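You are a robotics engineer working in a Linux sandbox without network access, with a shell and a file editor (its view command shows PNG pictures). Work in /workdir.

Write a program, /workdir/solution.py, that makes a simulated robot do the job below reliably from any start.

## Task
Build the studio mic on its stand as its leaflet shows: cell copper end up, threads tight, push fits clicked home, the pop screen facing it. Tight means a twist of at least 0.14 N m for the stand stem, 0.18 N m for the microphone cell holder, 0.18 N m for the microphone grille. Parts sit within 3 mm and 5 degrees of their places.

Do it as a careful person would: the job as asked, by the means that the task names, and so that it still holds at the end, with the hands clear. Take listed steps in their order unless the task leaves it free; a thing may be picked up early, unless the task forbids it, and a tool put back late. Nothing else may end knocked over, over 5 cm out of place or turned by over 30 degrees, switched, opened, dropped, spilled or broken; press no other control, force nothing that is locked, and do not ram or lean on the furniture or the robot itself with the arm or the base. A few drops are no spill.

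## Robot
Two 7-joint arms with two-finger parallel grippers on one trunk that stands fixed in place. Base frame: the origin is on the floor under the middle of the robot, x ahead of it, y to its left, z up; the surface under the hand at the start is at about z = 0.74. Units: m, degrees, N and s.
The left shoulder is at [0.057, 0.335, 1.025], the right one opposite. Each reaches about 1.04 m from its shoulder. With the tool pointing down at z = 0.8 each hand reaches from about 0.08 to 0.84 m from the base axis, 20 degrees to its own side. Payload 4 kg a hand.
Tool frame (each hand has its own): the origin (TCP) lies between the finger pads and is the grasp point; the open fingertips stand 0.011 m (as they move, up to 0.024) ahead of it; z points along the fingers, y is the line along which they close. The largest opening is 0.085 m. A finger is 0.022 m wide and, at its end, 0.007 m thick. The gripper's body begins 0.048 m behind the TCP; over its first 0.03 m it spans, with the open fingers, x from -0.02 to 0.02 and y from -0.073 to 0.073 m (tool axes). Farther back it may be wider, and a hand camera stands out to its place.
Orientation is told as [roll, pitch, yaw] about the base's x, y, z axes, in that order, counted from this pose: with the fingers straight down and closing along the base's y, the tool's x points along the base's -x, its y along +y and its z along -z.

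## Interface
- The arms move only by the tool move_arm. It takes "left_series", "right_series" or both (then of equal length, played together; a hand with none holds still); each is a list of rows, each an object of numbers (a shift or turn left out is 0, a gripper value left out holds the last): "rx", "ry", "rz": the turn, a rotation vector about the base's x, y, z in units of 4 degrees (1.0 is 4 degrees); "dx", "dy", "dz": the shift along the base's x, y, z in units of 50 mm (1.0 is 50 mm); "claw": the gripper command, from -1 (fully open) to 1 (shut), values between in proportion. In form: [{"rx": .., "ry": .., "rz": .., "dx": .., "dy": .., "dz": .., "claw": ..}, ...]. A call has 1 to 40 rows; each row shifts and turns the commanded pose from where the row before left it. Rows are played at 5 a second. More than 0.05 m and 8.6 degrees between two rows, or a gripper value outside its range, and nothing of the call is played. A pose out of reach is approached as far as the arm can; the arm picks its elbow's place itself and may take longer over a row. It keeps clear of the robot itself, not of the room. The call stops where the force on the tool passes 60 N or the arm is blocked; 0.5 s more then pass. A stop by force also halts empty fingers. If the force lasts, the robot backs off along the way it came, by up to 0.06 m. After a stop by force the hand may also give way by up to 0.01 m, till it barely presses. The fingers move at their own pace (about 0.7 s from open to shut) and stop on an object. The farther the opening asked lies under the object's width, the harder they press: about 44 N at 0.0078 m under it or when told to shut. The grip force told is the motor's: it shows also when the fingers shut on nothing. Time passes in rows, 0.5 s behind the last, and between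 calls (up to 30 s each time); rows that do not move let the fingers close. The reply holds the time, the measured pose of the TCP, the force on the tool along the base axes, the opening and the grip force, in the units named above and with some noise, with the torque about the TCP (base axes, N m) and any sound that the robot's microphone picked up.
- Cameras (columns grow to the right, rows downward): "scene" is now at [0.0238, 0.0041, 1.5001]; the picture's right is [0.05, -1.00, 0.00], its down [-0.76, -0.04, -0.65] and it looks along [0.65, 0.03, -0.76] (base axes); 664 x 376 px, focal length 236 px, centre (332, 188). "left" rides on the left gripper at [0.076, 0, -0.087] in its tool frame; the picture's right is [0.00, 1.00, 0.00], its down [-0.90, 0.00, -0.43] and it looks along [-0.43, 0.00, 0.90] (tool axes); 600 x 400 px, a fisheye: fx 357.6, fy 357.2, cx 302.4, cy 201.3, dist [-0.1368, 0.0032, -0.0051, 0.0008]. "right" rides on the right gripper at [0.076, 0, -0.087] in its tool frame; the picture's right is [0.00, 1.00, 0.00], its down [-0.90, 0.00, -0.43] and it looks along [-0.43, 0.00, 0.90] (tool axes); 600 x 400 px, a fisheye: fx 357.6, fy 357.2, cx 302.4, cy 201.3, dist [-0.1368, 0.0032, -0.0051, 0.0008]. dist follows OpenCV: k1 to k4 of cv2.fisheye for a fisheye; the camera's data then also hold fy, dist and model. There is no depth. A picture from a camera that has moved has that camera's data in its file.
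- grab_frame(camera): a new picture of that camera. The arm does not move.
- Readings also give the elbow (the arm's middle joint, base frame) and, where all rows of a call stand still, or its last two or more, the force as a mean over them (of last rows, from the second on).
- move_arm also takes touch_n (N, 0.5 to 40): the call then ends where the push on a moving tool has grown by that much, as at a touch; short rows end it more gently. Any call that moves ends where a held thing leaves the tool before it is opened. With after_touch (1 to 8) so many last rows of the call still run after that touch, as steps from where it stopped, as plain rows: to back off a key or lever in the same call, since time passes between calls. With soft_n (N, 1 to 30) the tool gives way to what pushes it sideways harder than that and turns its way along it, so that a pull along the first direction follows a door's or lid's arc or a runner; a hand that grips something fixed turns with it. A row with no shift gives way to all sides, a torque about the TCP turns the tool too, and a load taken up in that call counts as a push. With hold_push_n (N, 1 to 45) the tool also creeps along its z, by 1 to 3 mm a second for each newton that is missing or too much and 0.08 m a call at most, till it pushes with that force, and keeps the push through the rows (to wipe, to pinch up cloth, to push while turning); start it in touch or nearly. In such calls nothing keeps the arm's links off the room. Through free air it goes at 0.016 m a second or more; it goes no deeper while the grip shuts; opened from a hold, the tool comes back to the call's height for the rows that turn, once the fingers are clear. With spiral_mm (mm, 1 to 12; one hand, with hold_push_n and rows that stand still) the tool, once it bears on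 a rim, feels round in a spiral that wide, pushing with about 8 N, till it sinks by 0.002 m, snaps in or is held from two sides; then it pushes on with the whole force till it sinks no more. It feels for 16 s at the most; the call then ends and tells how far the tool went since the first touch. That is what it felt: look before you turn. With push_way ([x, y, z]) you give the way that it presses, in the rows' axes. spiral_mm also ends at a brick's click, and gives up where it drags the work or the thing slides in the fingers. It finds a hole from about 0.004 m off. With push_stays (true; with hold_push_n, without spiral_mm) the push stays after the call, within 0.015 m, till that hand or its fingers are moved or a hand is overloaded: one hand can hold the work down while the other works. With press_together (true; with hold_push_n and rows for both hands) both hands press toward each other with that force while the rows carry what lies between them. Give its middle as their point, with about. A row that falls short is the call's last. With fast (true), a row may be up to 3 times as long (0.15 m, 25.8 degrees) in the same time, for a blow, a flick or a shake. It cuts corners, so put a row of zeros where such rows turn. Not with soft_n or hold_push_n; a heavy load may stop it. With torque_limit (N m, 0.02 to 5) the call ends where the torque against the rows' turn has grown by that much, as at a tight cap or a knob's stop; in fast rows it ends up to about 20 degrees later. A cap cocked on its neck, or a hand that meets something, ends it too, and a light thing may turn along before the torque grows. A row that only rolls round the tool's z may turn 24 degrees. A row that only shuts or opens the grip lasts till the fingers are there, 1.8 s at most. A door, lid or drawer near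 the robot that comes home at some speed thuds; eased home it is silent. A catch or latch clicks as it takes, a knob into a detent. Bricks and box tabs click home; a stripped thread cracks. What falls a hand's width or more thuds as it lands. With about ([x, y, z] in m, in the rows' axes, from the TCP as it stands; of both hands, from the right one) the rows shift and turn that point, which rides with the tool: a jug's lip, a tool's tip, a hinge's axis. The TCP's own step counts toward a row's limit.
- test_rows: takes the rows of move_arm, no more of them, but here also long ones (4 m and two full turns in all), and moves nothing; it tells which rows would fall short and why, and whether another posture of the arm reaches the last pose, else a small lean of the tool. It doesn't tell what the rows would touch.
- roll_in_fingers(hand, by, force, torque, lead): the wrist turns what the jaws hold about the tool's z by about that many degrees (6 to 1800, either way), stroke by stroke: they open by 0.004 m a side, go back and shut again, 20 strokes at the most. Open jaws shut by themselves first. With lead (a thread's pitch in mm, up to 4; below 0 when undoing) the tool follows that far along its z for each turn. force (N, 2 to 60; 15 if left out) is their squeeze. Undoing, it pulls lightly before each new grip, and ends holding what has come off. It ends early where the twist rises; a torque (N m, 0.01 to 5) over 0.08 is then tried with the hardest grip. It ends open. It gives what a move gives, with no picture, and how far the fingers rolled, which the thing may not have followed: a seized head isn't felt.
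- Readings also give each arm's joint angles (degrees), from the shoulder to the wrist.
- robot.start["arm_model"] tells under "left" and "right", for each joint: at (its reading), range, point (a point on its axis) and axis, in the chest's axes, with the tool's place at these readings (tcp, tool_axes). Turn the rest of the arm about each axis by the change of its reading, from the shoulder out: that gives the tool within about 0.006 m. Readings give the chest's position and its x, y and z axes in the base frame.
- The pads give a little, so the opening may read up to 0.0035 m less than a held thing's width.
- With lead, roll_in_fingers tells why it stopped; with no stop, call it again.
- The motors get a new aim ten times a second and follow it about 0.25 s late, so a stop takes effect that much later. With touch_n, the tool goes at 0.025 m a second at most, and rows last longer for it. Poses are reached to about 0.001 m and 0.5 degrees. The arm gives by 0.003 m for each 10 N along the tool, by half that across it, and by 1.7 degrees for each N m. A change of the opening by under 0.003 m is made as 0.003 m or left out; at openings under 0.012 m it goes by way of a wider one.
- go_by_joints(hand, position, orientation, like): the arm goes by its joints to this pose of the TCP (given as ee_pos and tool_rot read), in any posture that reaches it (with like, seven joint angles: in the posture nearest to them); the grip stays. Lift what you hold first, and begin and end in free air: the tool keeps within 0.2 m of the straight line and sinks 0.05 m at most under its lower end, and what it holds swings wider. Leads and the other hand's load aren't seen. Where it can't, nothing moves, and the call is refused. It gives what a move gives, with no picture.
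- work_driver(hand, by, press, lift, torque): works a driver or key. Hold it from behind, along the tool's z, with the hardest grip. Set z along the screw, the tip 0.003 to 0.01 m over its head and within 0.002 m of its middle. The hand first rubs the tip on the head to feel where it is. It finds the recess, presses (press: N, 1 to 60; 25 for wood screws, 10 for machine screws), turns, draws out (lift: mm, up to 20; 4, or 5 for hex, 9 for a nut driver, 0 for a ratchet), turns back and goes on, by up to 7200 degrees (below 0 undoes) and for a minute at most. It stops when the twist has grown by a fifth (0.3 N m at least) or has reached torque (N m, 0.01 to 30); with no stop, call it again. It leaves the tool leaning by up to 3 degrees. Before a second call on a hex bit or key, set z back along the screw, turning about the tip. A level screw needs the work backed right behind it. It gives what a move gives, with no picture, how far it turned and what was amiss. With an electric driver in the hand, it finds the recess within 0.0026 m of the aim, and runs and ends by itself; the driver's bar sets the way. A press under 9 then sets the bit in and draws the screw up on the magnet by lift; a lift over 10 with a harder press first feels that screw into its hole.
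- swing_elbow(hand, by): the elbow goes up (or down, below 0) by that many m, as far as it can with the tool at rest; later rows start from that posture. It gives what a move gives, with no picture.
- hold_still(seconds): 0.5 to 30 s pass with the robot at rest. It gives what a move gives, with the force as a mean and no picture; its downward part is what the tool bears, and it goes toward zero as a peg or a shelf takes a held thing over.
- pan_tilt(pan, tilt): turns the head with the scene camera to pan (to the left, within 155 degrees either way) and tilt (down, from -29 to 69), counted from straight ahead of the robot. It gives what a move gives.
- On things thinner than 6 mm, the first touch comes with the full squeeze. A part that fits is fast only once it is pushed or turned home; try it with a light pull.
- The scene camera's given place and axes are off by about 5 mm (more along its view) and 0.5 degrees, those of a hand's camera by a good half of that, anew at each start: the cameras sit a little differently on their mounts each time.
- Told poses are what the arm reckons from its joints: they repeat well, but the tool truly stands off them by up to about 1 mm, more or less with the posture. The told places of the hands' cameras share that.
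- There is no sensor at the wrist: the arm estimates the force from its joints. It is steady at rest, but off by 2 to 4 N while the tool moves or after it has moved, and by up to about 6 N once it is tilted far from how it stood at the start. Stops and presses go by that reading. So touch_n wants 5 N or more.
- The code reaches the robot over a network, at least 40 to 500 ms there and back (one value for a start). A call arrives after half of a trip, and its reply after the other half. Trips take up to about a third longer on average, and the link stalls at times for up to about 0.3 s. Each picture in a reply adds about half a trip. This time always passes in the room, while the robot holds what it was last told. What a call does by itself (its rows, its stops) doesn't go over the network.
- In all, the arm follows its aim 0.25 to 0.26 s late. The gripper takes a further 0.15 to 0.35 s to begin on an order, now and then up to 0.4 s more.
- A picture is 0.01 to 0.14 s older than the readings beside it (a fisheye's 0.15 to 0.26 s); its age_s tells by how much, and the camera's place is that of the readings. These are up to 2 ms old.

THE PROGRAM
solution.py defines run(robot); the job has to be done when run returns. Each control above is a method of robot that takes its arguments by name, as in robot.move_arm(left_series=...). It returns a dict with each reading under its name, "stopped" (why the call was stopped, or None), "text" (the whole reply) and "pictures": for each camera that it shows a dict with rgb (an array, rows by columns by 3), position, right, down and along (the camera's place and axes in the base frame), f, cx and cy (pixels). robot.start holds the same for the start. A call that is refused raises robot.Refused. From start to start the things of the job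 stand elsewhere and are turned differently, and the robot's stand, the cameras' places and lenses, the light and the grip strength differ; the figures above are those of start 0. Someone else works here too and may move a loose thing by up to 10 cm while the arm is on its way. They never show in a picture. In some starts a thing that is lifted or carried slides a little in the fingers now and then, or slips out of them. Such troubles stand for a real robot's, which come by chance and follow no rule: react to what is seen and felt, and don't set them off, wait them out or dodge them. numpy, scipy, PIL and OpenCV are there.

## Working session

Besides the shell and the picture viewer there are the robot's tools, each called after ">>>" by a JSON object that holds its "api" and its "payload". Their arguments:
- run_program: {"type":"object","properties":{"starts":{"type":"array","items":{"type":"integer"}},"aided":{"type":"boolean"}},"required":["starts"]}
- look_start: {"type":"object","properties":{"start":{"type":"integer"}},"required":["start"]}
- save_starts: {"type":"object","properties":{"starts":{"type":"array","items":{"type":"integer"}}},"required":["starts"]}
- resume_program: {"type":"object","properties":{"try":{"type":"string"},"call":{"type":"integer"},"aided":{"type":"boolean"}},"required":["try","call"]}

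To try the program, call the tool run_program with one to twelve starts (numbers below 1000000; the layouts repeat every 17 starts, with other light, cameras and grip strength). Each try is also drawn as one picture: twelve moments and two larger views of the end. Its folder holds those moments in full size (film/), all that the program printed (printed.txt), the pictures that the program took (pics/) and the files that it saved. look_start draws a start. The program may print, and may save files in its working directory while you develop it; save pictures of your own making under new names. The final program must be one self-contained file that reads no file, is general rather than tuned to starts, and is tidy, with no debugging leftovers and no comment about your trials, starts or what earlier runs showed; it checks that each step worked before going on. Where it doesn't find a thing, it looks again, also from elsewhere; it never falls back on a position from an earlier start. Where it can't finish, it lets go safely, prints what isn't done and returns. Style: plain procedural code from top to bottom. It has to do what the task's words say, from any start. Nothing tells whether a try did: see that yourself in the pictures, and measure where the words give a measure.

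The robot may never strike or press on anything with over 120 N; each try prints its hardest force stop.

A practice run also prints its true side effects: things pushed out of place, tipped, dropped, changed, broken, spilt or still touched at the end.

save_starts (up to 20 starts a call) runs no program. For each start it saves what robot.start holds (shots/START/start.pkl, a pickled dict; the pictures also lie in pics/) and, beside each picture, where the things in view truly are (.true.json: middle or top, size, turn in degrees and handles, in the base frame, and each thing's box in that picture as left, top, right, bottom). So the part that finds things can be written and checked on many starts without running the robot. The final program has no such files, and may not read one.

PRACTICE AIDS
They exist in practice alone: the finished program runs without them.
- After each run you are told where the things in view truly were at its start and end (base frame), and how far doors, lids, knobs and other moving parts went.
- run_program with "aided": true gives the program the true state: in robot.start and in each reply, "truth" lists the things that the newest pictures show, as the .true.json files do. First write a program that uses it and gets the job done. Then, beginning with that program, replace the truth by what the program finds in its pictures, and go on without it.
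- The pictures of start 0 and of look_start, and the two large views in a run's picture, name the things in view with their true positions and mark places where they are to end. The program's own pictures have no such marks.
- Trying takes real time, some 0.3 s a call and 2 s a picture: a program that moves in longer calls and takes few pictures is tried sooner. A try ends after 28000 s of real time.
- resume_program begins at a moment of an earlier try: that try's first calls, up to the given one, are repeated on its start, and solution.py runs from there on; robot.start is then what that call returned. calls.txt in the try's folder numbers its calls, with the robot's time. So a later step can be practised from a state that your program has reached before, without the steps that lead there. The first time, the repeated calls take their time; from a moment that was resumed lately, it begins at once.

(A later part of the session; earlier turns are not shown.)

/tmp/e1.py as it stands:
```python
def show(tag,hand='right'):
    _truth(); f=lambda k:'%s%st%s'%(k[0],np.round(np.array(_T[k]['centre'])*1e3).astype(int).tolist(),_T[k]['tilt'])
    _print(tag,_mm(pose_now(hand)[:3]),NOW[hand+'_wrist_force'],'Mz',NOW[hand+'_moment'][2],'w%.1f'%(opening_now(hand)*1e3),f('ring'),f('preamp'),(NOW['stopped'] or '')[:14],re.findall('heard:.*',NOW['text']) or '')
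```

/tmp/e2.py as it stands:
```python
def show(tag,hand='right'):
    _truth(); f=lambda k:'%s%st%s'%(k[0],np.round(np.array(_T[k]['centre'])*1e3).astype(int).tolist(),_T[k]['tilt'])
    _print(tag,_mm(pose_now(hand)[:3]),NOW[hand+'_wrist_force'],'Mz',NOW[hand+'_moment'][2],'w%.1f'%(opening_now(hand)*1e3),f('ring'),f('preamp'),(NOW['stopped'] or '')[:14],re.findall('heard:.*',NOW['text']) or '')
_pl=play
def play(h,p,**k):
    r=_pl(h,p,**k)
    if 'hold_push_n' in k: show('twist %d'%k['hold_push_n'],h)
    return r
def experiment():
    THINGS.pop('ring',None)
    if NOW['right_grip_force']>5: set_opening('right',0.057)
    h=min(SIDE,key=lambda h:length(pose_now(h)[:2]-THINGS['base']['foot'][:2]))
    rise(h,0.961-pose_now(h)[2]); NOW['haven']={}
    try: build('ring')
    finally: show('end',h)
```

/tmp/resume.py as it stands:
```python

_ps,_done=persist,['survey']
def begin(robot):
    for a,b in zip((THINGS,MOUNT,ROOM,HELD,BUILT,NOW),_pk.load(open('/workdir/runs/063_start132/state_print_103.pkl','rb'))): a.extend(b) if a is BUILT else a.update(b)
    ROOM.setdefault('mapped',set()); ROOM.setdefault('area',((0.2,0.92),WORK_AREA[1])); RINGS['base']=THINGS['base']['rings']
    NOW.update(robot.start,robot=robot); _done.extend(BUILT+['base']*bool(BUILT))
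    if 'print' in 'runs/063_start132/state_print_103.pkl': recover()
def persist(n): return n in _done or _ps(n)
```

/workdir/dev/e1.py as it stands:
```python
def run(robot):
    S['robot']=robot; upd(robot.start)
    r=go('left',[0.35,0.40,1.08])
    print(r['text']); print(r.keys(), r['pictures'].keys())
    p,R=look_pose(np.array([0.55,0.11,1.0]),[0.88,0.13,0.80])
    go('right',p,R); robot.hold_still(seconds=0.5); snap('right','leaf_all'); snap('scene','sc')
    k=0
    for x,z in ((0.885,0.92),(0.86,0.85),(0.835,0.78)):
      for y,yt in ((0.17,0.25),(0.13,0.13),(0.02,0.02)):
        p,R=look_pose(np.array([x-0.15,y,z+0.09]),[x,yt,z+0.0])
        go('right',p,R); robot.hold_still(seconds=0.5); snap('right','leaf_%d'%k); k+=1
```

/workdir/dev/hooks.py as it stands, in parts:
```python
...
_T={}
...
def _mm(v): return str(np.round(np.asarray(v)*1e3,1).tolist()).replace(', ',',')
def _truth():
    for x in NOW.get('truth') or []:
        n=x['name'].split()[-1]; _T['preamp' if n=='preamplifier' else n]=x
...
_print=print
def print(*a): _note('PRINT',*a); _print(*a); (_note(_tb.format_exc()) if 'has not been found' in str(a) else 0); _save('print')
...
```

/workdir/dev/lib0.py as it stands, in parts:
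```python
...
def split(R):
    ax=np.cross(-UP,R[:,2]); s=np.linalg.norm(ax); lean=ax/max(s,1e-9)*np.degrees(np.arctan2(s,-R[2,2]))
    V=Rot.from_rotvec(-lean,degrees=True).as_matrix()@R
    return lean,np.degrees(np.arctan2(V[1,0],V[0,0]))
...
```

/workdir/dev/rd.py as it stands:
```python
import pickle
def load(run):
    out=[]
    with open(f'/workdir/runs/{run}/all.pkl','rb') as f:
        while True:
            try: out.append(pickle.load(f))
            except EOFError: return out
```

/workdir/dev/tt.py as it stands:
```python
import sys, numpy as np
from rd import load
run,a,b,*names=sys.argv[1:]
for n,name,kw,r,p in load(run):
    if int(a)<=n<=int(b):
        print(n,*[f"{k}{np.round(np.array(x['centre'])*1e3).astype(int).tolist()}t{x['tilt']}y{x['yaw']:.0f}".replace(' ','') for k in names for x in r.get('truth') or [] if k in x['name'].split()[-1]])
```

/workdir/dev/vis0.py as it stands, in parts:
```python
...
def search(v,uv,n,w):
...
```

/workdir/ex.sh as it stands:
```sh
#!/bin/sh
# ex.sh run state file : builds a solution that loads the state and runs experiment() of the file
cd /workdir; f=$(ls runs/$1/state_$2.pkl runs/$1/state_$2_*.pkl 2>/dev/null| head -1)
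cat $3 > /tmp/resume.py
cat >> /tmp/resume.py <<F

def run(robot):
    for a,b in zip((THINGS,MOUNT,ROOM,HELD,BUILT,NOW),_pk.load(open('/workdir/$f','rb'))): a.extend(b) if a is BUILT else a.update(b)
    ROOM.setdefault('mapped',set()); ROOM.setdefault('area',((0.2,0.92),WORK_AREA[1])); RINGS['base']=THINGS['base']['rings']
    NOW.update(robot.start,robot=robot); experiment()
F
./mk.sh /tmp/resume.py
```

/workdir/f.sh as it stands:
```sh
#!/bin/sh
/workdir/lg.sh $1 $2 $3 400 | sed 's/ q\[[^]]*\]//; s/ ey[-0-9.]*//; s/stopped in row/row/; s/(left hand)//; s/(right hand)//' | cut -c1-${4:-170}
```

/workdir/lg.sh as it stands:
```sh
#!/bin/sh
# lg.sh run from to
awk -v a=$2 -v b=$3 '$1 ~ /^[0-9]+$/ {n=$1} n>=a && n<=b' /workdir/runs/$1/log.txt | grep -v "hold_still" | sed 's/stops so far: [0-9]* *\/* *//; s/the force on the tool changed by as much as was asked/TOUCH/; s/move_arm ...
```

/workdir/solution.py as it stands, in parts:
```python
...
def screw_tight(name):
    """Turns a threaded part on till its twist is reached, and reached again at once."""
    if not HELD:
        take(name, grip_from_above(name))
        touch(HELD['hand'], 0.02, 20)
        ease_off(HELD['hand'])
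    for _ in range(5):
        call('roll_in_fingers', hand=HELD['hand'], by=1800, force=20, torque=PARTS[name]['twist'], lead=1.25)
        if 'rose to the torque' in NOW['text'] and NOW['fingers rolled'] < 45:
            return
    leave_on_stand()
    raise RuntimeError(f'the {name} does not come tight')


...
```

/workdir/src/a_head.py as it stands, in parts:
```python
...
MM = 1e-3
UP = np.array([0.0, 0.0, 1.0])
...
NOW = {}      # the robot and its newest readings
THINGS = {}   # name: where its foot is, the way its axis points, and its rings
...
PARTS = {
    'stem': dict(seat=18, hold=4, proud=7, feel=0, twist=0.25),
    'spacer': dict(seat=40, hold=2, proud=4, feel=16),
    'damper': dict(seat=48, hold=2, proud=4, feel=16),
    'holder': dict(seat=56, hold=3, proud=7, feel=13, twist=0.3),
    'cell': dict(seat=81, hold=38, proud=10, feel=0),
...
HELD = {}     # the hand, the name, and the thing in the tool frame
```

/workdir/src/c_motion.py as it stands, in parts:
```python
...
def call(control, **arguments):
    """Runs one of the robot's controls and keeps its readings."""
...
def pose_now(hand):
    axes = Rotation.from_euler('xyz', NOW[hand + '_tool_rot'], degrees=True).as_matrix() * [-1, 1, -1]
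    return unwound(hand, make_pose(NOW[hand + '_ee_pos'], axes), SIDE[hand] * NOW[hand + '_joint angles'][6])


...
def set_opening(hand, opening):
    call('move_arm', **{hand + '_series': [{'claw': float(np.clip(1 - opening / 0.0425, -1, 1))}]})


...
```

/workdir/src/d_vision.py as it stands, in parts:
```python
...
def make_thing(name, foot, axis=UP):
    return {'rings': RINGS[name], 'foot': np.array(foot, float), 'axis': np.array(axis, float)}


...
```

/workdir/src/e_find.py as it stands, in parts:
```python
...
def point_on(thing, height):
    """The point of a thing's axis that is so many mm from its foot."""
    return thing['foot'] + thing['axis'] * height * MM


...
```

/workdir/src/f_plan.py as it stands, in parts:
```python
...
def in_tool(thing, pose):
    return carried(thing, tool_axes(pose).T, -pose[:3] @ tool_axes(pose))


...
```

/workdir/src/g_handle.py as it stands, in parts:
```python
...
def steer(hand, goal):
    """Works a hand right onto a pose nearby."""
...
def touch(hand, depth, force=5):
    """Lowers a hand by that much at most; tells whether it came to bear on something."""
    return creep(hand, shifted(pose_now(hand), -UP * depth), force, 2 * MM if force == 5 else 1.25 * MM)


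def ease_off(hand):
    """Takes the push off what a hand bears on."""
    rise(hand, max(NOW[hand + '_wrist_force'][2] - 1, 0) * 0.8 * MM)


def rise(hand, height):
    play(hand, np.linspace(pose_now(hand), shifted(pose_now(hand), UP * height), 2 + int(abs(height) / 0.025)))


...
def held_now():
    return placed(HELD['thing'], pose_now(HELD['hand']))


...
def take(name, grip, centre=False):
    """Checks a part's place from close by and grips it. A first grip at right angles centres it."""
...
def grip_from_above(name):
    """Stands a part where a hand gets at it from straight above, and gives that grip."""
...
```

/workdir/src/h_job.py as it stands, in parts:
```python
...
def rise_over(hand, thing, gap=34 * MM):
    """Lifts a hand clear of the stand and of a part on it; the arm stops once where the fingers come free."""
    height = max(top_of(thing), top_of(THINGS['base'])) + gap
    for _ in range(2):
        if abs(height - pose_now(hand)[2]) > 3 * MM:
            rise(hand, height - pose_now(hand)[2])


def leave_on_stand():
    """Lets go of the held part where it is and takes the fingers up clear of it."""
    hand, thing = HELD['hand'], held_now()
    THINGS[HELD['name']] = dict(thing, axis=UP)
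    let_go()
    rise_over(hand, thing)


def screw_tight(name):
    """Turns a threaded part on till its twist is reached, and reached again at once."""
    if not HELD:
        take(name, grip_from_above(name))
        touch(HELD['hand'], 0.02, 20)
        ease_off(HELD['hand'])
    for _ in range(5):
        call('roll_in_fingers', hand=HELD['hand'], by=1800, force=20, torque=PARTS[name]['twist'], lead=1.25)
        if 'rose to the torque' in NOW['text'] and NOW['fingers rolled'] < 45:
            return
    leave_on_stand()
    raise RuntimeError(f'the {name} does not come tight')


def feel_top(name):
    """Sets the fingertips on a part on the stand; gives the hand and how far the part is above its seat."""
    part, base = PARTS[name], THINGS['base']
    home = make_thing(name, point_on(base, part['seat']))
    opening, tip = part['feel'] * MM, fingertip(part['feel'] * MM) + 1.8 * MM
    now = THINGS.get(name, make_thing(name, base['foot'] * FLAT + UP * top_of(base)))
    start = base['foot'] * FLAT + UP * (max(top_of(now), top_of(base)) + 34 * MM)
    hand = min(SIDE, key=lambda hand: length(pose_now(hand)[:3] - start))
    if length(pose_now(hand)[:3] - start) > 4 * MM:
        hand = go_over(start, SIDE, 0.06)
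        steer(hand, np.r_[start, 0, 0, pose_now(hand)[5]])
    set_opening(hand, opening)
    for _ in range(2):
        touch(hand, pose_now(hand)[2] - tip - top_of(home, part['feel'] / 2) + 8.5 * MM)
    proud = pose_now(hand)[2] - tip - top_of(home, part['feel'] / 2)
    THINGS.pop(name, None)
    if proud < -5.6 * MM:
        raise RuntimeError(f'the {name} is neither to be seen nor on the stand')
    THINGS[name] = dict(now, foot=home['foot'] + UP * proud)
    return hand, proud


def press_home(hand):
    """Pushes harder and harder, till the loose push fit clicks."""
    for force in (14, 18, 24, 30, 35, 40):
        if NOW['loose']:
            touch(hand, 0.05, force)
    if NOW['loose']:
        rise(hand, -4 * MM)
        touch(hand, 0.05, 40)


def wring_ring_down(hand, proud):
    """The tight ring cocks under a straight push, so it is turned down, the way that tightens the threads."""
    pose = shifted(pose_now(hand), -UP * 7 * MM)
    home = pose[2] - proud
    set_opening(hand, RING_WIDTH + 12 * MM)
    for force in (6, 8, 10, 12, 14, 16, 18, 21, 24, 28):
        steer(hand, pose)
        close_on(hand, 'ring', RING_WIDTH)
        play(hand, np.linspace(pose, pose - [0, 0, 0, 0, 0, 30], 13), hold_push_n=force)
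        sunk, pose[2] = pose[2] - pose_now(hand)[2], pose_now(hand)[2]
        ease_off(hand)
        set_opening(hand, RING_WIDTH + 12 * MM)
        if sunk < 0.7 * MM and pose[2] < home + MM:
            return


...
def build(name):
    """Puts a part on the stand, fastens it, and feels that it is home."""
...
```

```bash
cd /workdir; ls -l --time-style=full-iso runs/06[4-8]*/solution.py runs/06[4-8]*/film.png | awk '{print substr($7,1,8),$9}'; ./f.sh 068_start132 839 843 420; echo; for f in runs/059*/ runs/061*/ runs/063_start131/ runs/044*/; do grep roll_in $f/log.txt | sed 's/.*torque=/T/; s/ lead.*Mz/ Mz/; s/ w0[.0-9]* | / /; s/fingers rolled/rolled/' | cut -c1-38 | tr '\n' '|'; echo; done
```

```text
00:00:00 runs/064_start123/film.png
05:20:36 runs/064_start123/solution.py
00:00:00 runs/065_start123/film.png
05:37:38 runs/065_start123/solution.py
00:00:00 runs/066_start123/film.png
05:45:21 runs/066_start123/solution.py
00:00:00 runs/067_start120/film.png
05:53:49 runs/067_start120/solution.py
00:00:00 runs/068_start132/film.png
06:30:25 runs/068_start132/solution.py
839 2036.5 right=1 p[0.6093,0.015,0.9695] r[-0.1,0.4,-147.9] F[-1.5,-0.2,0.5] Mz0.12 w0.0422
840 2041.9 right=23 touch_n=5 p[0.6092,0.0141,0.931] r[0.0,0.4,-147.9] F[-2.2,-1.1,2.2] Mz0.1 w0.0422 | row 22 : TOUCH
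# in grille [0.0,-0.4,157.2]
841 2103.4 roll_in_fingers hand=right by=1800 force=20 torque=0.28 lead=1.25 p[0.6086,0.0136,0.9291] r[-0.9,0.7,158.3] F[-2.3,-1.3,2.0] Mz0.06 w0.0422 | heard: pop / fingers rolled: 774.0 / strokes: 6 / stopped: it has come off its thread and is still held
842 2167.0 roll_in_fingers hand=right by=1800 force=20 torque=0.28 lead=1.25 p[0.6075,0.0131,0.9332] r[-0.5,-1.2,38.1] F[-2.0,-0.3,0.9] Mz0.04 w0.0626 | fingers rolled: 840.0 / strokes: 6
843 2229.0 roll_in_fingers hand=right by=1800 force=20 torque=0.28 lead=1.25 p[0.6065,0.014,0.936] r[-1.2,-1.5,37.9] F[-0.7,-0.9,0.9] Mz0.09 w0.0615 | fingers rolled: 720.0 / strokes: 5

T0.25 Mz-0.08 rolled: 900.0 / strokes:|T0.25 Mz-0.13 rolled: 502.0 / strokes:|T0.25 Mz-0.18 rolled: 2.0 / strokes: 2|T0.3 Mz-0.07 rolled: 900.0 / strokes: |T0.3 Mz-0.18 rolled: 543.0 / strokes: |T0.3 Mz-0.14 rolled: 1.0 / strokes: 2 |T0.28 Mz-0.03 heard: snap / rolled: 89|T0.28 Mz-0.11 rolled: 247.0 / strokes:|T0.28 Mz-0.06 rolled: 2.0 / strokes: 2|
T0.25 Mz-0.11 rolled: 900.0 / strokes:|T0.25 Mz-0.11 rolled: 502.0 / strokes:|T0.25 Mz-0.06 rolled: 1.0 / strokes: 2|T0.3 Mz-0.12 rolled: 900.0 / strokes: |T0.3 Mz0.17 rolled: 553.0 / strokes: 6|T0.3 Mz0.2 rolled: 1.0 / strokes: 2 / |T0.28 Mz-0.11 rolled: 890.0 / strokes:|T0.28 Mz-0.04 rolled: 228.0 / strokes:|T0.28 Mz-0.09 rolled: 2.0 / strokes: 2|
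T0.25 Mz0.1 rolled: 900.0 / strokes: 6|T0.25 Mz0.23 rolled: 501.0 / strokes: |T0.25 Mz0.09 rolled: 2.0 / strokes: 2 |T0.3 Mz0.09 rolled: 900.0 / strokes: 6|T0.3 Mz0.15 rolled: 553.0 / strokes: 6|T0.3 Mz0.13 rolled: 1.0 / strokes: 2 /|T0.28 Mz-0.06 heard: snap / rolled: 89|T0.28 Mz-0.01 rolled: 310.0 / strokes:|T0.28 Mz-0.09 rolled: 2.0 / strokes: 2|
T0.25 Mz0.07 rolled: 900.0 / strokes: |T0.25 Mz-0.02 rolled: 502.0 / strokes:|T0.25 Mz0.05 rolled: 1.0 / strokes: 2 |T0.3 Mz-0.15 rolled: 900.0 / strokes: |T0.3 Mz-0.01 rolled: 502.0 / strokes: |T0.3 Mz0.04 rolled: 2.0 / strokes: 2 /|T0.28 Mz0.0 rolled: 890.0 / strokes: 6|T0.28 Mz-0.03 rolled: 206.0 / strokes:|T0.28 Mz0.09 rolled: 23.0 / strokes: 2|
T0.25 Mz-0.07 rolled: 900.0 / strokes:|T0.25 Mz-0.01 rolled: 500.0 / strokes:|T0.25 Mz-0.09 rolled: 0.0 / strokes: 2|T0.3 Mz0.02 rolled: 900.0 / strokes: 6|T0.3 Mz0.07 rolled: 552.0 / strokes: 6|T0.3 Mz-0.09 rolled: 1.0 / strokes: 2 |T0.28 Mz-0.09 rolled: 950.0 / strokes:|T0.28 Mz-0.02 rolled: 134.0 / strokes:|T0.28 Mz-0.05 rolled: 22.0 / strokes: |
T0.25 Mz0.01 rolled: 900.0 / strokes: |T0.25 Mz0.01 rolled: 502.0 / strokes: |T0.25 Mz-0.12 rolled: 1.0 / strokes: 2|T0.3 Mz-0.14 rolled: 900.0 / strokes: |T0.3 Mz0.01 rolled: 552.0 / strokes: 6|T0.3 Mz0.1 rolled: 1.0 / strokes: 2 / |T0.28 Mz-0.03 rolled: 890.0 / strokes:|T0.28 Mz-0.01 rolled: 214.0 / strokes:|T0.28 Mz-0.02 rolled: 22.0 / strokes: |
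T0.25 Mz0.13 rolled: 900.0 / strokes: |T0.25 Mz0.15 rolled: 501.0 / strokes: |T0.25 Mz0.25 rolled: 2.0 / strokes: 2 |T0.3 Mz0.07 rolled: 880.0 / strokes: 6|T0.3 Mz0.12 rolled: 578.0 / strokes: 6|T0.3 Mz0.13 rolled: 1.0 / strokes: 2 /|T0.28 Mz0.08 heard: snap / rolled: 890|T0.28 Mz0.02 rolled: 328.0 / strokes: |T0.28 Mz0.03 rolled: 12.0 / strokes: 2|
T0.25 Mz-0.12 rolled: 900.0 / strokes:|T0.25 Mz-0.12 rolled: 502.0 / strokes:|T0.25 Mz-0.06 rolled: 0.0 / strokes: 2|T0.3 Mz-0.1 rolled: 900.0 / strokes: 6|T0.3 Mz-0.1 rolled: 553.0 / strokes: 6|T0.3 Mz0.01 rolled: 1.0 / strokes: 2 /|T0.28 Mz0.17 heard: pop / rolled: 620.|T0.28 Mz0.07 heard: snap / rolled: 540|T0.28 Mz0.01 rolled: 2.0 / strokes: 2 |
T0.25 Mz0.01 rolled: 900.0 / strokes: |T0.25 Mz-0.07 rolled: 501.0 / strokes:|T0.25 Mz0.05 rolled: 2.0 / strokes: 2 |T0.3 Mz0.1 rolled: 900.0 / strokes: 6|T0.3 Mz0.03 rolled: 501.0 / strokes: 5|T0.3 Mz0.16 rolled: 2.0 / strokes: 2 /|T0.28 Mz0.15 heard: snap / rolled: 890|T0.28 Mz0.05 rolled: 322.0 / strokes: |T0.28 Mz0.13 rolled: 2.0 / strokes: 2 |
T0.25 Mz0.1 rolled: 900.0 / strokes: 6|T0.25 Mz-0.04 rolled: 500.0 / strokes:|T0.25 Mz0.06 rolled: 1.0 / strokes: 2 |T0.3 Mz0.0 rolled: 900.0 / strokes: 6|T0.3 Mz0.11 rolled: 553.0 / strokes: 6|T0.3 Mz-0.05 rolled: 2.0 / strokes: 2 |T0.28 Mz-0.02 heard: pop / rolled: 41.|T0.28 Mz-0.07 heard: snap / rolled: 90|T0.28 Mz-0.08 rolled: 269.0 / strokes:|T0.28 Mz-0.14 rolled: 16.0 / strokes: |
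T0.25 Mz0.08 rolled: 900.0 / strokes: |T0.25 Mz0.06 rolled: 502.0 / strokes: |T0.25 Mz0.08 rolled: 1.0 / strokes: 2 |T0.3 Mz0.01 rolled: 900.0 / strokes: 6|T0.3 Mz0.01 rolled: 552.0 / strokes: 6|T0.3 Mz0.02 rolled: 1.0 / strokes: 2 /|T0.28 Mz0.09 heard: snap / rolled: 900|T0.28 Mz-0.02 rolled: 297.0 / strokes:|T0.28 Mz-0.02 rolled: 12.0 / strokes: |
T0.25 Mz0.07 rolled: 900.0 / strokes: |T0.25 Mz0.17 rolled: 500.0 / strokes: |T0.25 Mz-0.06 rolled: 2.0 / strokes: 2|T0.3 Mz-0.3 rolled: 900.0 / strokes: 6|T0.3 Mz-0.22 rolled: 553.0 / strokes: |T0.3 Mz-0.14 rolled: 1.0 / strokes: 2 |T0.28 Mz0.11 heard: pop / rolled: 91.0|T0.28 Mz0.1 heard: snap / rolled: 800.|T0.28 Mz0.03 rolled: 262.0 / strokes: |T0.28 Mz0.05 rolled: 2.0 / strokes: 2 |
T0.25 Mz0.32 rolled: 900.0 / strokes: |T0.25 Mz0.09 rolled: 502.0 / strokes: |T0.25 Mz0.09 rolled: 0.0 / strokes: 2 |T0.3 Mz0.15 rolled: 900.0 / strokes: 6|T0.3 Mz0.07 rolled: 553.0 / strokes: 6|T0.3 Mz0.07 rolled: 1.0 / strokes: 2 /|T0.28 Mz0.3 rolled: 890.0 / strokes: 6|T0.28 Mz0.14 rolled: 227.0 / strokes: |T0.28 Mz0.15 rolled: 2.0 / strokes: 2 |
T0.25 Mz-0.03 rolled: 900.0 / strokes:|T0.25 Mz-0.21 rolled: 502.0 / strokes:|T0.25 Mz0.1 rolled: 2.0 / strokes: 2 /|T0.3 Mz-0.22 rolled: 900.0 / strokes: |T0.3 Mz-0.1 rolled: 553.0 / strokes: 6|T0.3 Mz-0.15 rolled: 2.0 / strokes: 2 |T0.28 Mz-0.07 rolled: 890.0 / strokes:|T0.28 Mz-0.22 rolled: 207.0 / strokes:|T0.28 Mz-0.1 rolled: 2.0 / strokes: 2 |
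T0.25 Mz0.16 rolled: 910.0 / strokes: |T0.25 Mz0.14 rolled: 502.0 / strokes: |T0.25 Mz0.14 rolled: 1.0 / strokes: 2 |T0.3 Mz0.02 rolled: 910.0 / strokes: 6|T0.3 Mz0.04 rolled: 501.0 / strokes: 5|T0.3 Mz0.0 rolled: 2.0 / strokes: 2 / |T0.28 Mz0.04 rolled: 900.0 / strokes: |T0.28 Mz-0.04 rolled: 197.0 / strokes:|T0.28 Mz-0.04 rolled: 16.0 / strokes: |
```

```bash
cd /workdir && cat runs/0[3-6]*/log.txt | grep roll_in | grep -o "heard:[^/]*" | sort | uniq -c; cat runs/0[3-6]*/log.txt | grep -v roll_in | grep -o "heard:[^/]*" | sort | uniq -c; for r in 061_start123 044_start59 044_start63 059_start102; do grep "roll_in.*0.28" runs/$r/log.txt | sed 's/ .*| / /' | cut -c1-130; n=$(grep -m1 "roll_in.*0.28" runs/$r/log.txt | cut -d' ' -f1); (cd dev; python3 tt.py $r $((n-1)) $((n+3)) ring preamp sleeve grille holder); done
```

```text
      7 heard: pop 
     11 heard: snap 
      2 heard: pop
      8 heard: pop 
      1 heard: pop, thud
      1 heard: snap
    120 heard: snap 
     12 heard: thud
      5 heard: thud 
225 fingers rolled: 0.0 / strokes: 2 / stopped: the twist at the wrist rose to the torque asked for
1247 heard: pop / fingers rolled: 620.0 / strokes: 5 / stopped: it has come off its thread and is still held
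1248 heard: snap / fingers rolled: 540.0 / strokes: 6 / stopped: the twist at the wrist rose to the torque asked for
1249 fingers rolled: 2.0 / strokes: 2 / stopped: the twist at the wrist rose to the torque asked for
224 ring[679,294,744]t0y-179 preamp[499,28,759]t0y126 sleeve[495,130,761]t90y-28 grille[617,-119,763]t0y21 holder[409,75,761]t90y-103
225 ring[679,294,744]t0y-179 preamp[499,28,759]t0y126 sleeve[495,130,761]t90y-28 grille[617,-119,763]t0y21 holder[409,75,761]t90y-103
226 ring[679,294,744]t0y-179 preamp[499,28,759]t0y126 sleeve[495,130,761]t90y-28 grille[617,-119,763]t0y21 holder[409,75,761]t90y-103
227 ring[679,294,744]t0y-179 preamp[499,28,759]t0y126 sleeve[495,130,761]t90y-28 grille[617,-119,763]t0y21 holder[409,75,761]t90y-103
228 ring[679,294,744]t0y-179 preamp[499,28,759]t0y126 sleeve[495,130,761]t90y-28 grille[617,-119,763]t0y21 holder[409,75,761]t90y-103
718 heard: pop / fingers rolled: 41.0 / strokes: 1 / stopped: it has come off its thread and is still held
719 heard: snap / fingers rolled: 900.0 / strokes: 6
720 fingers rolled: 269.0 / strokes: 4 / stopped: the twist at the wrist rose to the torque asked for
721 fingers rolled: 16.0 / strokes: 2 / stopped: the twist at the wrist rose to the torque asked for
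717 ring[419,-189,890]t0y-163 preamp[419,-189,893]t0y1 sleeve[419,-189,847]t0y48 grille[419,-189,921]t0y-72 holder[419,-189,826]t0y179
718 ring[420,-189,890]t0y-163 preamp[419,-188,893]t0y1 sleeve[419,-189,847]t0y48 grille[419,-188,921]t0y-114 holder[419,-189,826]t0y179
719 ring[419,-188,890]t0y66 preamp[419,-188,893]t0y-130 sleeve[419,-189,847]t0y48 grille[419,-188,918]t0y66 holder[419,-189,826]t0y179
720 ring[419,-188,890]t0y45 preamp[419,-188,893]t0y-151 sleeve[419,-189,847]t0y36 grille[419,-188,918]t0y130 holder[419,-189,826]t0y177
721 ring[419,-188,890]t0y27 preamp[420,-188,893]t0y-169 sleeve[419,-189,847]t0y29 grille[420,-188,918]t0y113 holder[419,-189,826]t0y177
708 heard: pop / fingers rolled: 91.0 / strokes: 2 / stopped: it has come off its thread and is still held
709 heard: snap / fingers rolled: 800.0 / strokes: 5
710 fingers rolled: 262.0 / strokes: 4 / stopped: the twist at the wrist rose to the torque asked for
711 fingers rolled: 2.0 / strokes: 2 / stopped: the twist at the wrist rose to the torque asked for
707 ring[609,-4,891]t0y130 preamp[609,-3,893]t0y173 sleeve[609,-3,847]t0y-64 grille[609,-3,921]t0y-159 holder[609,-4,826]t0y-119
708 ring[609,-3,890]t0y110 preamp[608,-3,893]t0y153 sleeve[609,-4,847]t0y-64 grille[608,-3,921]t0y110 holder[609,-4,826]t0y-119
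709 ring[608,-4,890]t0y73 preamp[608,-4,893]t0y117 sleeve[609,-4,847]t0y-64 grille[608,-4,918]t0y30 holder[609,-4,826]t0y-119
710 ring[608,-4,890]t0y52 preamp[608,-4,893]t0y96 sleeve[609,-4,847]t0y-80 grille[608,-4,918]t0y120 holder[609,-4,826]t0y-122
711 ring[608,-4,890]t0y45 preamp[608,-4,893]t0y89 sleeve[609,-4,847]t0y-85 grille[608,-4,918]t0y111 holder[609,-4,826]t0y-123
715 heard: snap / fingers rolled: 890.0 / strokes: 6
716 fingers rolled: 247.0 / strokes: 4 / stopped: the twist at the wrist rose to the torque asked for
717 fingers rolled: 2.0 / strokes: 2 / stopped: the twist at the wrist rose to the torque asked for
714 ring[551,95,890]t0y16 preamp[550,94,893]t0y-14 sleeve[550,94,847]t0y-98 grille[550,94,921]t0y-40 holder[550,94,826]t0y38
715 ring[550,95,890]t0y-19 preamp[550,95,893]t0y-49 sleeve[550,94,847]t0y-98 grille[550,95,918]t0y150 holder[550,94,826]t0y38
716 ring[550,95,890]t0y-50 preamp[550,95,893]t0y-80 sleeve[550,94,847]t0y-112 grille[550,95,918]t0y-112 holder[550,94,826]t0y37
717 ring[550,94,890]t0y-59 preamp[550,95,893]t0y-89 sleeve[550,94,847]t0y-117 grille[550,95,918]t0y-121 holder[550,94,826]t0y36
718 ring[550,94,890]t0y-59 preamp[550,95,893]t0y-89 sleeve[550,94,847]t0y-117 grille[550,95,918]t0y-121 holder[550,94,826]t0y36
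```

```bash
cd /workdir && PYTHONPATH=dev python3 - <<'EOF'
s=open('src/h_job.py').read()
a=s.index('def screw_tight'); b=s.index('def feel_top'); c=s.index('def press_home'); d=s.index('def wring_ring_down')
new='''def screw_tight(name):
    """Turns a threaded part on till its twist is reached twice running. A push fit under it may pop on the way."""
    if not HELD:
        take(name, grip_from_above(name))
        touch(HELD['hand'], 0.02, 20)
        ease_off(HELD['hand'])
    hand = HELD['hand']
    for _ in range(7):
        if NOW['loose']:
            set_opening(hand, 0)
            press_home(hand)
            ease_off(hand)
        call('roll_in_fingers', hand=hand, by=1800, force=20, torque=PARTS[name]['twist'], lead=1.25)
        if 'rose to the torque' in NOW['text'] and NOW['fingers rolled'] < 45:
            return
    leave_on_stand()
    raise RuntimeError(f'the {name} does not come tight')


'''
open('src/h_job.py','w').write(s[:a]+s[c:d]+new+s[b:c]+s[d:])
EOF
cat /tmp/e1.py - > /tmp/e2.py <<'EOF'
def experiment():
    h='right'; NOW['loose']=True
    HELD.update(hand=h,name='grille',width=0.042,back=UP*0.08,thing=in_tool(make_thing('grille',point_on(THINGS['base'],155.3)),pose_now(h)))
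    THINGS['grille']=held_now()
    build('grille'); show('end'); _print(NOW['loose'])
EOF
./ex.sh 068_start132 grille /tmp/e2.py && grep -n roll_in runs/068_start132/calls.txt | sed -n 6,8p; for f in runs/059*/ runs/061*/ runs/044*/; do r=$(basename $f); l=$(grep -m1 "roll_in.*torque=0.28" $f/log.txt); n=${l%% *}; echo $r $(echo $l | grep -o "heard: [a-z]*") $(cd dev; python3 tt.py $r $((n-1)) $n preamp | grep -o "y.*"); done
```

```text
370:370 963.6 s roll_in_fingers
944:944 2103.4 s roll_in_fingers
945:945 2167.0 s roll_in_fingers
059_start102 heard: snap y-14 y-49
059_start104 y118 y118
059_start105 heard: snap y146 y40
059_start107 y43 y43
059_start110 y-24 y-24
059_start113 y-161 y-161
061_start120 heard: snap y113 y-27
061_start123 heard: pop y-118 y-134
044_start59 heard: pop y1 y1
044_start61 heard: snap y-11 y-130
044_start63 heard: pop y173 y153
044_start64 y118 y118
044_start65 y-85 y-85
044_start67 y-6 y-6
```

```bash
cd /workdir/dev && python3 - <<'EOF'
from rd import load
import glob,re
for f in sorted(glob.glob('../runs/0[3-6]*/log.txt')):
    t=open(f).read()
    if not re.search('roll_in.*heard: pop',t): continue
    r0=f.split('/')[2]
    try: A=load(r0)
    except Exception: continue
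    for i,(n,name,kw,r,p) in enumerate(A):
        if name=='roll_in_fingers' and 'heard: pop' in r['text']:
            h=kw['hand']; q=A[i-1][3]
            print(r0,h,r['fingers rolled'],q.get(h+'_ee_pos'),'->',r[h+'_ee_pos'],r[h+'_tool_rot'],r[h+'_wrist_force'],r[h+'_moment'],r[h+'_grip_force'],round(r[h+'_joint angles'][6]))
EOF
cd ..; cp /tmp/e2.py /tmp/e_loose.py; cat /tmp/e1.py - > /tmp/e2.py <<'EOF'
def sh(tag,h='right'):
    _truth(); _print(tag,_mm(pose_now(h)[:3]),NOW[h+'_tool_rot'][:2],NOW[h+'_wrist_force'],NOW[h+'_moment'],'g%.0f'%NOW[h+'_grip_force'],'z%.0f'%(_T['grille']['centre'][2]*1e3),'py',_T['preamp']['yaw'],re.findall('heard:.*',NOW['text']) or '')
def experiment():
    h='right'; sh('start')
    for k in range(3):
        call('roll_in_fingers', hand=h, by=290, force=6, torque=0.07, lead=1.25); sh('roll %s'%NOW['fingers rolled'])
    for k in range(2):
        call('roll_in_fingers', hand=h, by=600, force=6, torque=0.28, lead=1.25); sh('roll %s'%NOW['fingers rolled'])
EOF
./ex.sh 068_start132 grille /tmp/e2.py && echo built
```

```text
038_start62 right 180.0 [0.6089, -0.0122, 0.9309] -> [0.6087, -0.0123, 0.9304] [0.4, 0.1, 29.8] [1.3, 0.4, -0.8] [-0.23, 0.12, 0.1] 47.8 -164
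044_start59 right 41.0 [0.4199, -0.1882, 0.9321] -> [0.4202, -0.1884, 0.9319] [0.2, -0.1, 160.0] [1.5, -0.3, 1.6] [0.17, 0.17, -0.02] 41.0 -37
044_start63 left 91.0 [0.6078, -0.0028, 0.9316] -> [0.608, -0.0025, 0.9313] [0.0, 0.0, 57.9] [1.2, 1.4, 0.5] [0.11, 0.03, 0.11] 43.0 82
052_start99 right 424.0 [0.5968, 0.0218, 0.9341] -> [0.5977, 0.0223, 0.9336] [-0.7, 0.2, 157.9] [2.2, -0.1, 1.5] [-0.06, 0.57, -0.06] 36.5 -54
056_start99 right 113.0 [0.602, 0.0194, 0.932] -> [0.6015, 0.0189, 0.9317] [-0.1, 0.0, 99.6] [-0.7, -0.5, 2.0] [-0.03, 0.06, -0.12] 35.9 -103
061_start123 right 620.0 [0.6047, 0.0173, 0.932] -> [0.6041, 0.0175, 0.9307] [-1.1, 0.3, 133.0] [2.3, -2.7, 0.8] [0.46, 0.16, 0.17] 42.2 -73
068_start132 right 774.0 [0.6092, 0.0141, 0.931] -> [0.6086, 0.0136, 0.9291] [-0.9, 0.7, 158.3] [-2.3, -1.3, 2.0] [0.01, -0.45, 0.06] 44.4 -50
built
```

>>> {"api": "resume_program", "payload": {"try": "068_start132", "call": 943, "aided": true}}

```text
start 132: the program ran to its end; ended at 2184 s after 5 calls; force stops 0; side effects: none; picture: runs/069_start132/film.png
truly, at the start (base frame, m): microphone stand base middle [0.618, 0.021, 0.755], turned -94.0 degrees; brass spacer middle [0.384, 0.22, 0.744], turned 0.0 degrees; orange rubber damper middle [0.591, -0.244, 0.744], turned 159.0 degrees; copper-topped cell middle [0.546, -0.076, 0.765], turned 127.0 degrees; red trim ring middle [0.76, 0.306, 0.744], turned 31.0 degrees; yellow foam liner middle [0.701, -0.145, 0.754], turned -69.0 degrees; stand stem middle [0.55, -0.135, 0.753], turned -170.0 degrees; microphone cell holder middle [0.462, -0.041, 0.761], turned -40.0 degrees; blue microphone sleeve middle [0.396, -0.181, 0.761], turned -133.0 degrees; microphone preamplifier middle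 [0.536, 0.214, 0.759], turned 153.0 degrees; microphone capsule middle [0.718, -0.03, 0.751], turned 156.0 degrees; microphone grille middle [0.623, -0.119, 0.763], turned -118.0 degrees; pop screen middle [0.658, 0.204, 0.855], turned -100.0 degrees; brass thumb nut middle [0.595, -0.463, 0.895], turned -90.0 degrees; peg board middle [0.654, 0.179, 0.754], turned -100.0 degrees
truly, at the end (base frame, m): microphone stand base middle [0.608, 0.014, 0.755], turned -95.0 degrees; brass spacer middle [0.609, 0.015, 0.784], turned -11.0 degrees; orange rubber damper middle [0.609, 0.015, 0.792], turned -159.0 degrees; copper-topped cell middle [0.609, 0.014, 0.846], turned 123.0 degrees; red trim ring middle [0.608, 0.014, 0.89], turned 86.0 degrees; yellow foam liner middle [0.608, 0.014, 0.919], turned -127.0 degrees; stand stem middle [0.608, 0.014, 0.782], turned -4.0 degrees; microphone cell holder middle [0.608, 0.014, 0.826], turned 131.0 degrees; blue microphone sleeve middle [0.608, 0.014, 0.847], turned -40.0 degrees; microphone preamplifier middle [0.608, 0.014, 0.893], turned -62.0 degrees; microphone grille middle [0.608, 0.014, 0.918], turned -177.0 degrees; pop screen middle [0.658, 0.204, 0.855], turned -100.0 degrees; peg board middle [0.654, 0.179, 0.754], turned -100.0 degrees; microphone leaflet middle [0.878, 0.018, 0.873], turned -89.0 degrees; orange tray middle [0.677, -0.35, 0.754], turned -90.0 degrees
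start [609.3,14.2,931.0] [0.0, 0.4] [-2.2, -1.1, 2.2] [-0.03, -0.49, 0.1] g45 z921 py 6.0 
roll 290.0 [608.1,14.0,930.3] [-0.4, 0.1] [-1.2, -0.1, 0.7] [-0.14, -0.41, 0.09] g0 z920 py 6.0 
roll 290.0 [608.4,13.9,930.3] [0.2, 0.7] [-2.3, -0.2, 0.2] [-0.2, -0.48, 0.07] g0 z919 py 6.0 
roll 290.0 [608.2,13.9,929.9] [-0.4, -0.2] [-2.6, -0.3, 1.3] [-0.21, -0.54, 0.07] g0 z919 py 6.0 
roll 241.0 [608.0,14.1,930.5] [0.3, 0.3] [-1.4, -0.1, 0.0] [-0.14, -0.29, 0.19] g0 z918 py -45.0 
roll 16.0 [608.0,14.2,931.1] [0.1, 0.4] [-0.9, 0.2, 1.9] [-0.18, -0.33, 0.12] g0 z918 py -62.0
```

```bash
cd /workdir && cat /tmp/e1.py - > /tmp/e2.py <<'EOF'
import time
def sh(tag,h='right'):
    _truth(); _print(tag,_mm(pose_now(h)[:3]),NOW[h+'_tool_rot'][:2],'z%.0f'%(_T['grille']['centre'][2]*1e3),'py',_T['preamp']['yaw'],re.findall('heard:.*',NOW['text']) or '')
def experiment():
    h='right'; sh('start'); p0=pose_now(h)
    for f,off in ((6,0),(6,1),(6,-1),(20,0),(20,1)):
        call('roll_in_fingers', hand=h, by=750, force=f, torque=0.28, lead=1.25); sh('f%d roll %s'%(f,NOW['fingers rolled']))
        if NOW['loose']: break
        call('roll_in_fingers', hand=h, by=-700, force=5); sh('  back')
        if NOW['loose']: break
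        steer(h,p0+np.array([0.5*MM,0.5*MM,0,0.5,-0.5,0])*(1 if off==0 else -1 if off==1 else 0))
    if NOW['loose']:
        set_opening(h,0); press_home(h); sh('pressed'); _print(NOW['loose'])
EOF
./ex.sh 068_start132 grille /tmp/e2.py && echo built
```

```text
built
```

>>> {"api": "resume_program", "payload": {"try": "068_start132", "call": 943, "aided": true}}

```text
start 132: the program ran to its end; ended at 2192 s after 11 calls; force stops 0; side effects: mc band is still touched; mc grille is still touched; picture: runs/070_start132/film.png
truly, at the start (base frame, m): microphone stand base middle [0.618, 0.021, 0.755], turned -94.0 degrees; brass spacer middle [0.384, 0.22, 0.744], turned 0.0 degrees; orange rubber damper middle [0.591, -0.244, 0.744], turned 159.0 degrees; copper-topped cell middle [0.546, -0.076, 0.765], turned 127.0 degrees; red trim ring middle [0.76, 0.306, 0.744], turned 31.0 degrees; yellow foam liner middle [0.701, -0.145, 0.754], turned -69.0 degrees; stand stem middle [0.55, -0.135, 0.753], turned -170.0 degrees; microphone cell holder middle [0.462, -0.041, 0.761], turned -40.0 degrees; blue microphone sleeve middle [0.396, -0.181, 0.761], turned -133.0 degrees; microphone preamplifier middle [0.536, 0.214, 0.759], turned 153.0 degrees; microphone capsule middle [0.718, -0.03, 0.751], turned 156.0 degrees; microphone grille middle [0.623, -0.119, 0.763], turned -118.0 degrees; pop screen middle [0.658, 0.204, 0.855], turned -100.0 degrees; brass thumb nut middle [0.595, -0.463, 0.895], turned -90.0 degrees; peg board middle [0.654, 0.179, 0.754], turned -100.0 degrees
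truly, at the end (base frame, m): microphone stand base middle [0.608, 0.014, 0.755], turned -95.0 degrees; brass spacer middle [0.609, 0.015, 0.784], turned -13.0 degrees; orange rubber damper middle [0.609, 0.015, 0.792], turned -160.0 degrees; red trim ring middle [0.609, 0.013, 0.89], turned 155.0 degrees; stand stem middle [0.608, 0.014, 0.782], turned -6.0 degrees; microphone cell holder middle [0.608, 0.014, 0.826], turned 134.0 degrees; blue microphone sleeve middle [0.609, 0.014, 0.847], turned -9.0 degrees; microphone preamplifier middle [0.608, 0.013, 0.893], turned 8.0 degrees; microphone grille middle [0.608, 0.013, 0.92], turned 113.0 degrees; pop screen middle [0.658, 0.204, 0.855], turned -100.0 degrees; peg board middle [0.654, 0.179, 0.754], turned -100.0 degrees; microphone leaflet middle [0.878, 0.018, 0.873], turned -89.0 degrees; orange tray middle [0.677, -0.35, 0.754], turned -90.0 degrees
start [609.3,14.2,931.0] [0.0, 0.4] z921 py 6.0 
f6 roll 750.0 [608.4,13.9,930.2] [-0.5, 0.9] z919 py 6.0 
  back [608.0,13.3,931.8] [0.4, 1.3] z921 py 7.0 ['heard: pop']
pressed [608.8,14.4,915.9] [0.4, 2.0] z920 py 8.0 
True
```

```bash
cd /workdir && ./f.sh 070_start132 1 12 230; cd dev; python3 tt.py 070_start132 1 12 ring preamp grille caps sleeve; python3 tt.py 068_start132 840 844 ring preamp grille caps sleeve
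```

```text
1 2104.2 roll_in_fingers hand=right by=750 force=6 torque=0.28 lead=1.25 p[0.6084,0.0139,0.9302] r[-0.5,0.9,-177.9] F[-1.3,-0.7,0.0] Mz0.14 w0.0615 | fingers rolled: 750.0 / strokes: 6
2 2152.3 roll_in_fingers hand=right by=-700 force=5 p[0.608,0.0133,0.9318] r[0.4,1.3,-100.9] F[-1.5,-0.9,2.1] Mz0.21 w0.0415 | heard: pop / fingers rolled: -617.0 / strokes: 5 / stopped: it has come off its thread and is still hel
3 2153.5 right=1 p[0.608,0.0134,0.9318] r[0.4,1.3,-100.9] F[-1.4,-1.3,1.6] Mz0.21 w0.0415
4 2156.6 right=40 touch_n=14 p[0.6081,0.0132,0.9316] r[0.3,1.4,-100.9] F[-1.1,-1.6,1.9] Mz0.2 w0.0415 | row 11 : TOUCH
5 2160.1 right=40 touch_n=18 p[0.6082,0.0133,0.9316] r[0.3,1.5,-100.9] F[-1.3,-1.5,1.4] Mz0.24 w0.0415 | row 13 : TOUCH
6 2164.5 right=40 touch_n=24 p[0.6083,0.0135,0.9315] r[0.3,1.5,-100.9] F[-1.3,-0.7,0.8] Mz0.24 w0.0415 | row 17 : TOUCH
7 2170.4 right=40 touch_n=30 p[0.6087,0.0143,0.9268] r[0.4,1.6,-100.9] F[-1.9,-0.2,2.5] Mz0.15 w0.0415 | row 24 : TOUCH
8 2178.0 right=40 touch_n=35 p[0.6088,0.0144,0.916] r[0.3,2.1,-100.9] F[-2.2,0.8,4.3] Mz0.12 w0.0411 | row 33 : TOUCH
9 2184.5 right=40 touch_n=40 p[0.6087,0.0144,0.916] r[0.3,2.0,-100.9] F[-2.9,1.0,4.8] Mz0.07 w0.0411 | row 27 : TOUCH
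10 2185.7 right=1 p[0.6084,0.0145,0.916] r[0.5,1.9,-100.9] F[-1.3,1.2,8.6] Mz0.04 w0.0411
11 2192.0 right=40 touch_n=40 p[0.6088,0.0144,0.9159] r[0.4,2.0,-100.8] F[-2.2,-0.4,4.3] Mz0.16 w0.0411 | row 26 : TOUCH
1 ring[609,14,891]t0y154 preamp[608,14,893]t0y6 grille[608,14,919]t0y-137 sleeve[608,14,847]t0y-9
2 ring[608,13,891]t0y155 preamp[608,14,893]t1y7 grille[608,14,921]t1y119 sleeve[608,14,847]t0y-9
3 ring[608,13,891]t1y155 preamp[608,14,893]t1y7 grille[608,14,921]t1y119 sleeve[608,14,847]t0y-9
4 ring[608,13,890]t0y155 preamp[608,14,893]t0y7 grille[608,14,920]t0y119 sleeve[608,14,847]t0y-9
5 ring[608,13,890]t0y155 preamp[608,14,893]t0y7 grille[608,14,920]t0y119 sleeve[608,14,847]t0y-9
6 ring[608,14,891]t0y155 preamp[608,14,893]t1y7 grille[608,14,921]t1y119 sleeve[608,14,847]t0y-9
7 ring[608,14,891]t1y155 preamp[608,14,894]t1y7 grille[608,14,921]t1y115 sleeve[608,14,847]t0y-9
8 ring[609,13,890]t0y155 preamp[608,13,893]t0y8 grille[608,13,920]t0y113 sleeve[608,14,847]t0y-9
9 ring[609,13,890]t0y155 preamp[608,13,893]t0y8 grille[608,13,920]t0y113 sleeve[608,14,847]t0y-9
10 ring[608,13,890]t0y155 preamp[608,13,893]t0y8 grille[608,13,920]t0y113 sleeve[608,14,847]t0y-9
11 ring[609,13,890]t0y155 preamp[608,13,893]t0y8 grille[608,13,920]t0y113 sleeve[609,14,847]t0y-9
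840 ring[609,14,891]t0y154 preamp[608,14,893]t0y6 grille[608,14,921]t0y-106 caps[608,14,916]t0y-59 sleeve[608,14,847]t0y-9
841 ring[609,14,890]t1y150 preamp[608,14,893]t0y3 grille[608,14,919]t0y-161 caps[608,14,916]t0y-62 sleeve[608,14,847]t0y-9
842 ring[608,14,892]t0y64 preamp[609,14,895]t0y-84 grille[609,14,920]t0y73 caps[609,14,917]t0y-148 sleeve[608,14,847]t0y-9
843 ring[608,14,892]t0y54 preamp[608,14,895]t0y-93 grille[608,14,920]t0y62 caps[608,14,917]t0y-158 sleeve[608,14,847]t0y-9
844 ring[608,14,892]t0y40 preamp[608,14,895]t0y-108 grille[608,14,920]t0y45 caps[608,14,917]t0y-172 sleeve[608,14,847]t0y-9
```

```bash
cd /workdir && PYTHONPATH=dev python3 - <<'EOF'
s=open('src/h_job.py').read()
a=s.index('def screw_tight'); b=s.index('def feel_top'); d=s.index('def wring_ring_down')
new='''def click_back_in(name):
    """Where a push fit under the held part has popped: eases it out of its catch and presses it home anew."""
    print(f'a push fit has popped under the {name}')
    set_opening(HELD['hand'], 0)
    rise(HELD['hand'], 2.5 * MM)
    leave_on_stand()
    hand = feel_top(name)[0]
    press_home(hand)
    rise_over(hand, THINGS[name], 45 * MM)


def screw_tight(name):
    """Turns a threaded part on till its twist is reached, and reached again at once."""
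    for squeeze in (7, 9, 20, 20, 20, 20) if name == 'grille' else [20] * 5:
        if not HELD:
            take(name, grip_from_above(name))
            touch(HELD['hand'], 0.02, 20)
            ease_off(HELD['hand'])
        call('roll_in_fingers', hand=HELD['hand'], by=1800, force=squeeze, torque=PARTS[name]['twist'], lead=1.25)
        if 'rose to the torque' in NOW['text'] and NOW['fingers rolled'] < 45:
            NOW['loose'] = False    # a loose push fit would have turned along
            return
        if NOW['loose']:
            click_back_in(name)
    if HELD:
        leave_on_stand()
    raise RuntimeError(f'the {name} does not come tight')


'''
open('src/h_job.py','w').write(s[:a]+s[b:d]+new+s[d:])
EOF
cat /tmp/e1.py - > /tmp/e2.py <<'EOF'
_c=call; _k=[]
def call(c,**k):
    if c=='roll_in_fingers':
        _k.append(1)
        if len(_k)==1: k['force']=20
    _c(c,**k)
    if c=='roll_in_fingers': show('roll %s'%NOW['fingers rolled'],k['hand'])
def experiment():
    h='right'
    HELD.update(hand=h,name='grille',width=0.042,back=UP*0.08,thing=in_tool(make_thing('grille',point_on(THINGS['base'],157.2)),pose_now(h)))
    THINGS['grille']=held_now()
    build('grille'); show('end'); _print(NOW['loose'])
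EOF
./ex.sh 068_start132 grille /tmp/e2.py && echo built
```

```text
built
```

>>> {"api": "resume_program", "payload": {"try": "068_start132", "call": 943, "aided": true}}

```text
start 132: the program ran to its end; ended at 2180 s after 9 calls; force stops 0; side effects: none; picture: runs/071_start132/film.png
truly, at the start (base frame, m): microphone stand base middle [0.618, 0.021, 0.755], turned -94.0 degrees; brass spacer middle [0.384, 0.22, 0.744], turned 0.0 degrees; orange rubber damper middle [0.591, -0.244, 0.744], turned 159.0 degrees; copper-topped cell middle [0.546, -0.076, 0.765], turned 127.0 degrees; red trim ring middle [0.76, 0.306, 0.744], turned 31.0 degrees; yellow foam liner middle [0.701, -0.145, 0.754], turned -69.0 degrees; stand stem middle [0.55, -0.135, 0.753], turned -170.0 degrees; microphone cell holder middle [0.462, -0.041, 0.761], turned -40.0 degrees; blue microphone sleeve middle [0.396, -0.181, 0.761], turned -133.0 degrees; microphone preamplifier middle [0.536, 0.214, 0.759], turned 153.0 degrees; microphone capsule middle [0.718, -0.03, 0.751], turned 156.0 degrees; microphone grille middle [0.623, -0.119, 0.763], turned -118.0 degrees; pop screen middle [0.658, 0.204, 0.855], turned -100.0 degrees; brass thumb nut middle [0.595, -0.463, 0.895], turned -90.0 degrees; peg board middle [0.654, 0.179, 0.754], turned -100.0 degrees
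truly, at the end (base frame, m): microphone stand base middle [0.608, 0.014, 0.755], turned -95.0 degrees; brass spacer middle [0.609, 0.015, 0.784], turned -13.0 degrees; orange rubber damper middle [0.609, 0.015, 0.792], turned -160.0 degrees; red trim ring middle [0.608, 0.014, 0.89], turned 112.0 degrees; stand stem middle [0.608, 0.014, 0.782], turned -5.0 degrees; microphone cell holder middle [0.608, 0.014, 0.826], turned 130.0 degrees; blue microphone sleeve middle [0.608, 0.014, 0.847], turned -29.0 degrees; microphone preamplifier middle [0.608, 0.014, 0.893], turned -36.0 degrees; microphone grille middle [0.608, 0.014, 0.918], turned -152.0 degrees; pop screen middle [0.658, 0.204, 0.855], turned -100.0 degrees; peg board middle [0.654, 0.179, 0.754], turned -100.0 degrees; microphone leaflet middle [0.878, 0.018, 0.873], turned -89.0 degrees; orange tray middle [0.677, -0.35, 0.754], turned -90.0 degrees
roll 890.0 [608.6,14.4,929.0] [-1.7, -2.7, 1.0] Mz 0.21 w61.5 r[609, 14, 891]t0 p[608, 14, 893]t0  
roll 207.0 [609.0,14.1,929.5] [-1.6, -1.1, 0.9] Mz 0.17 w61.5 r[608, 14, 890]t0 p[608, 14, 893]t0 the twist at t 
roll 2.0 [608.9,13.8,930.0] [-0.7, -1.2, -0.3] Mz 0.18 w61.5 r[608, 14, 890]t0 p[608, 14, 893]t0 the twist at t 
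end [608.7,13.3,984.8] [-1.2, -0.8, 1.2] Mz 0.12 w13.3 r[608, 14, 890]t0 p[608, 14, 893]t0  
False
```

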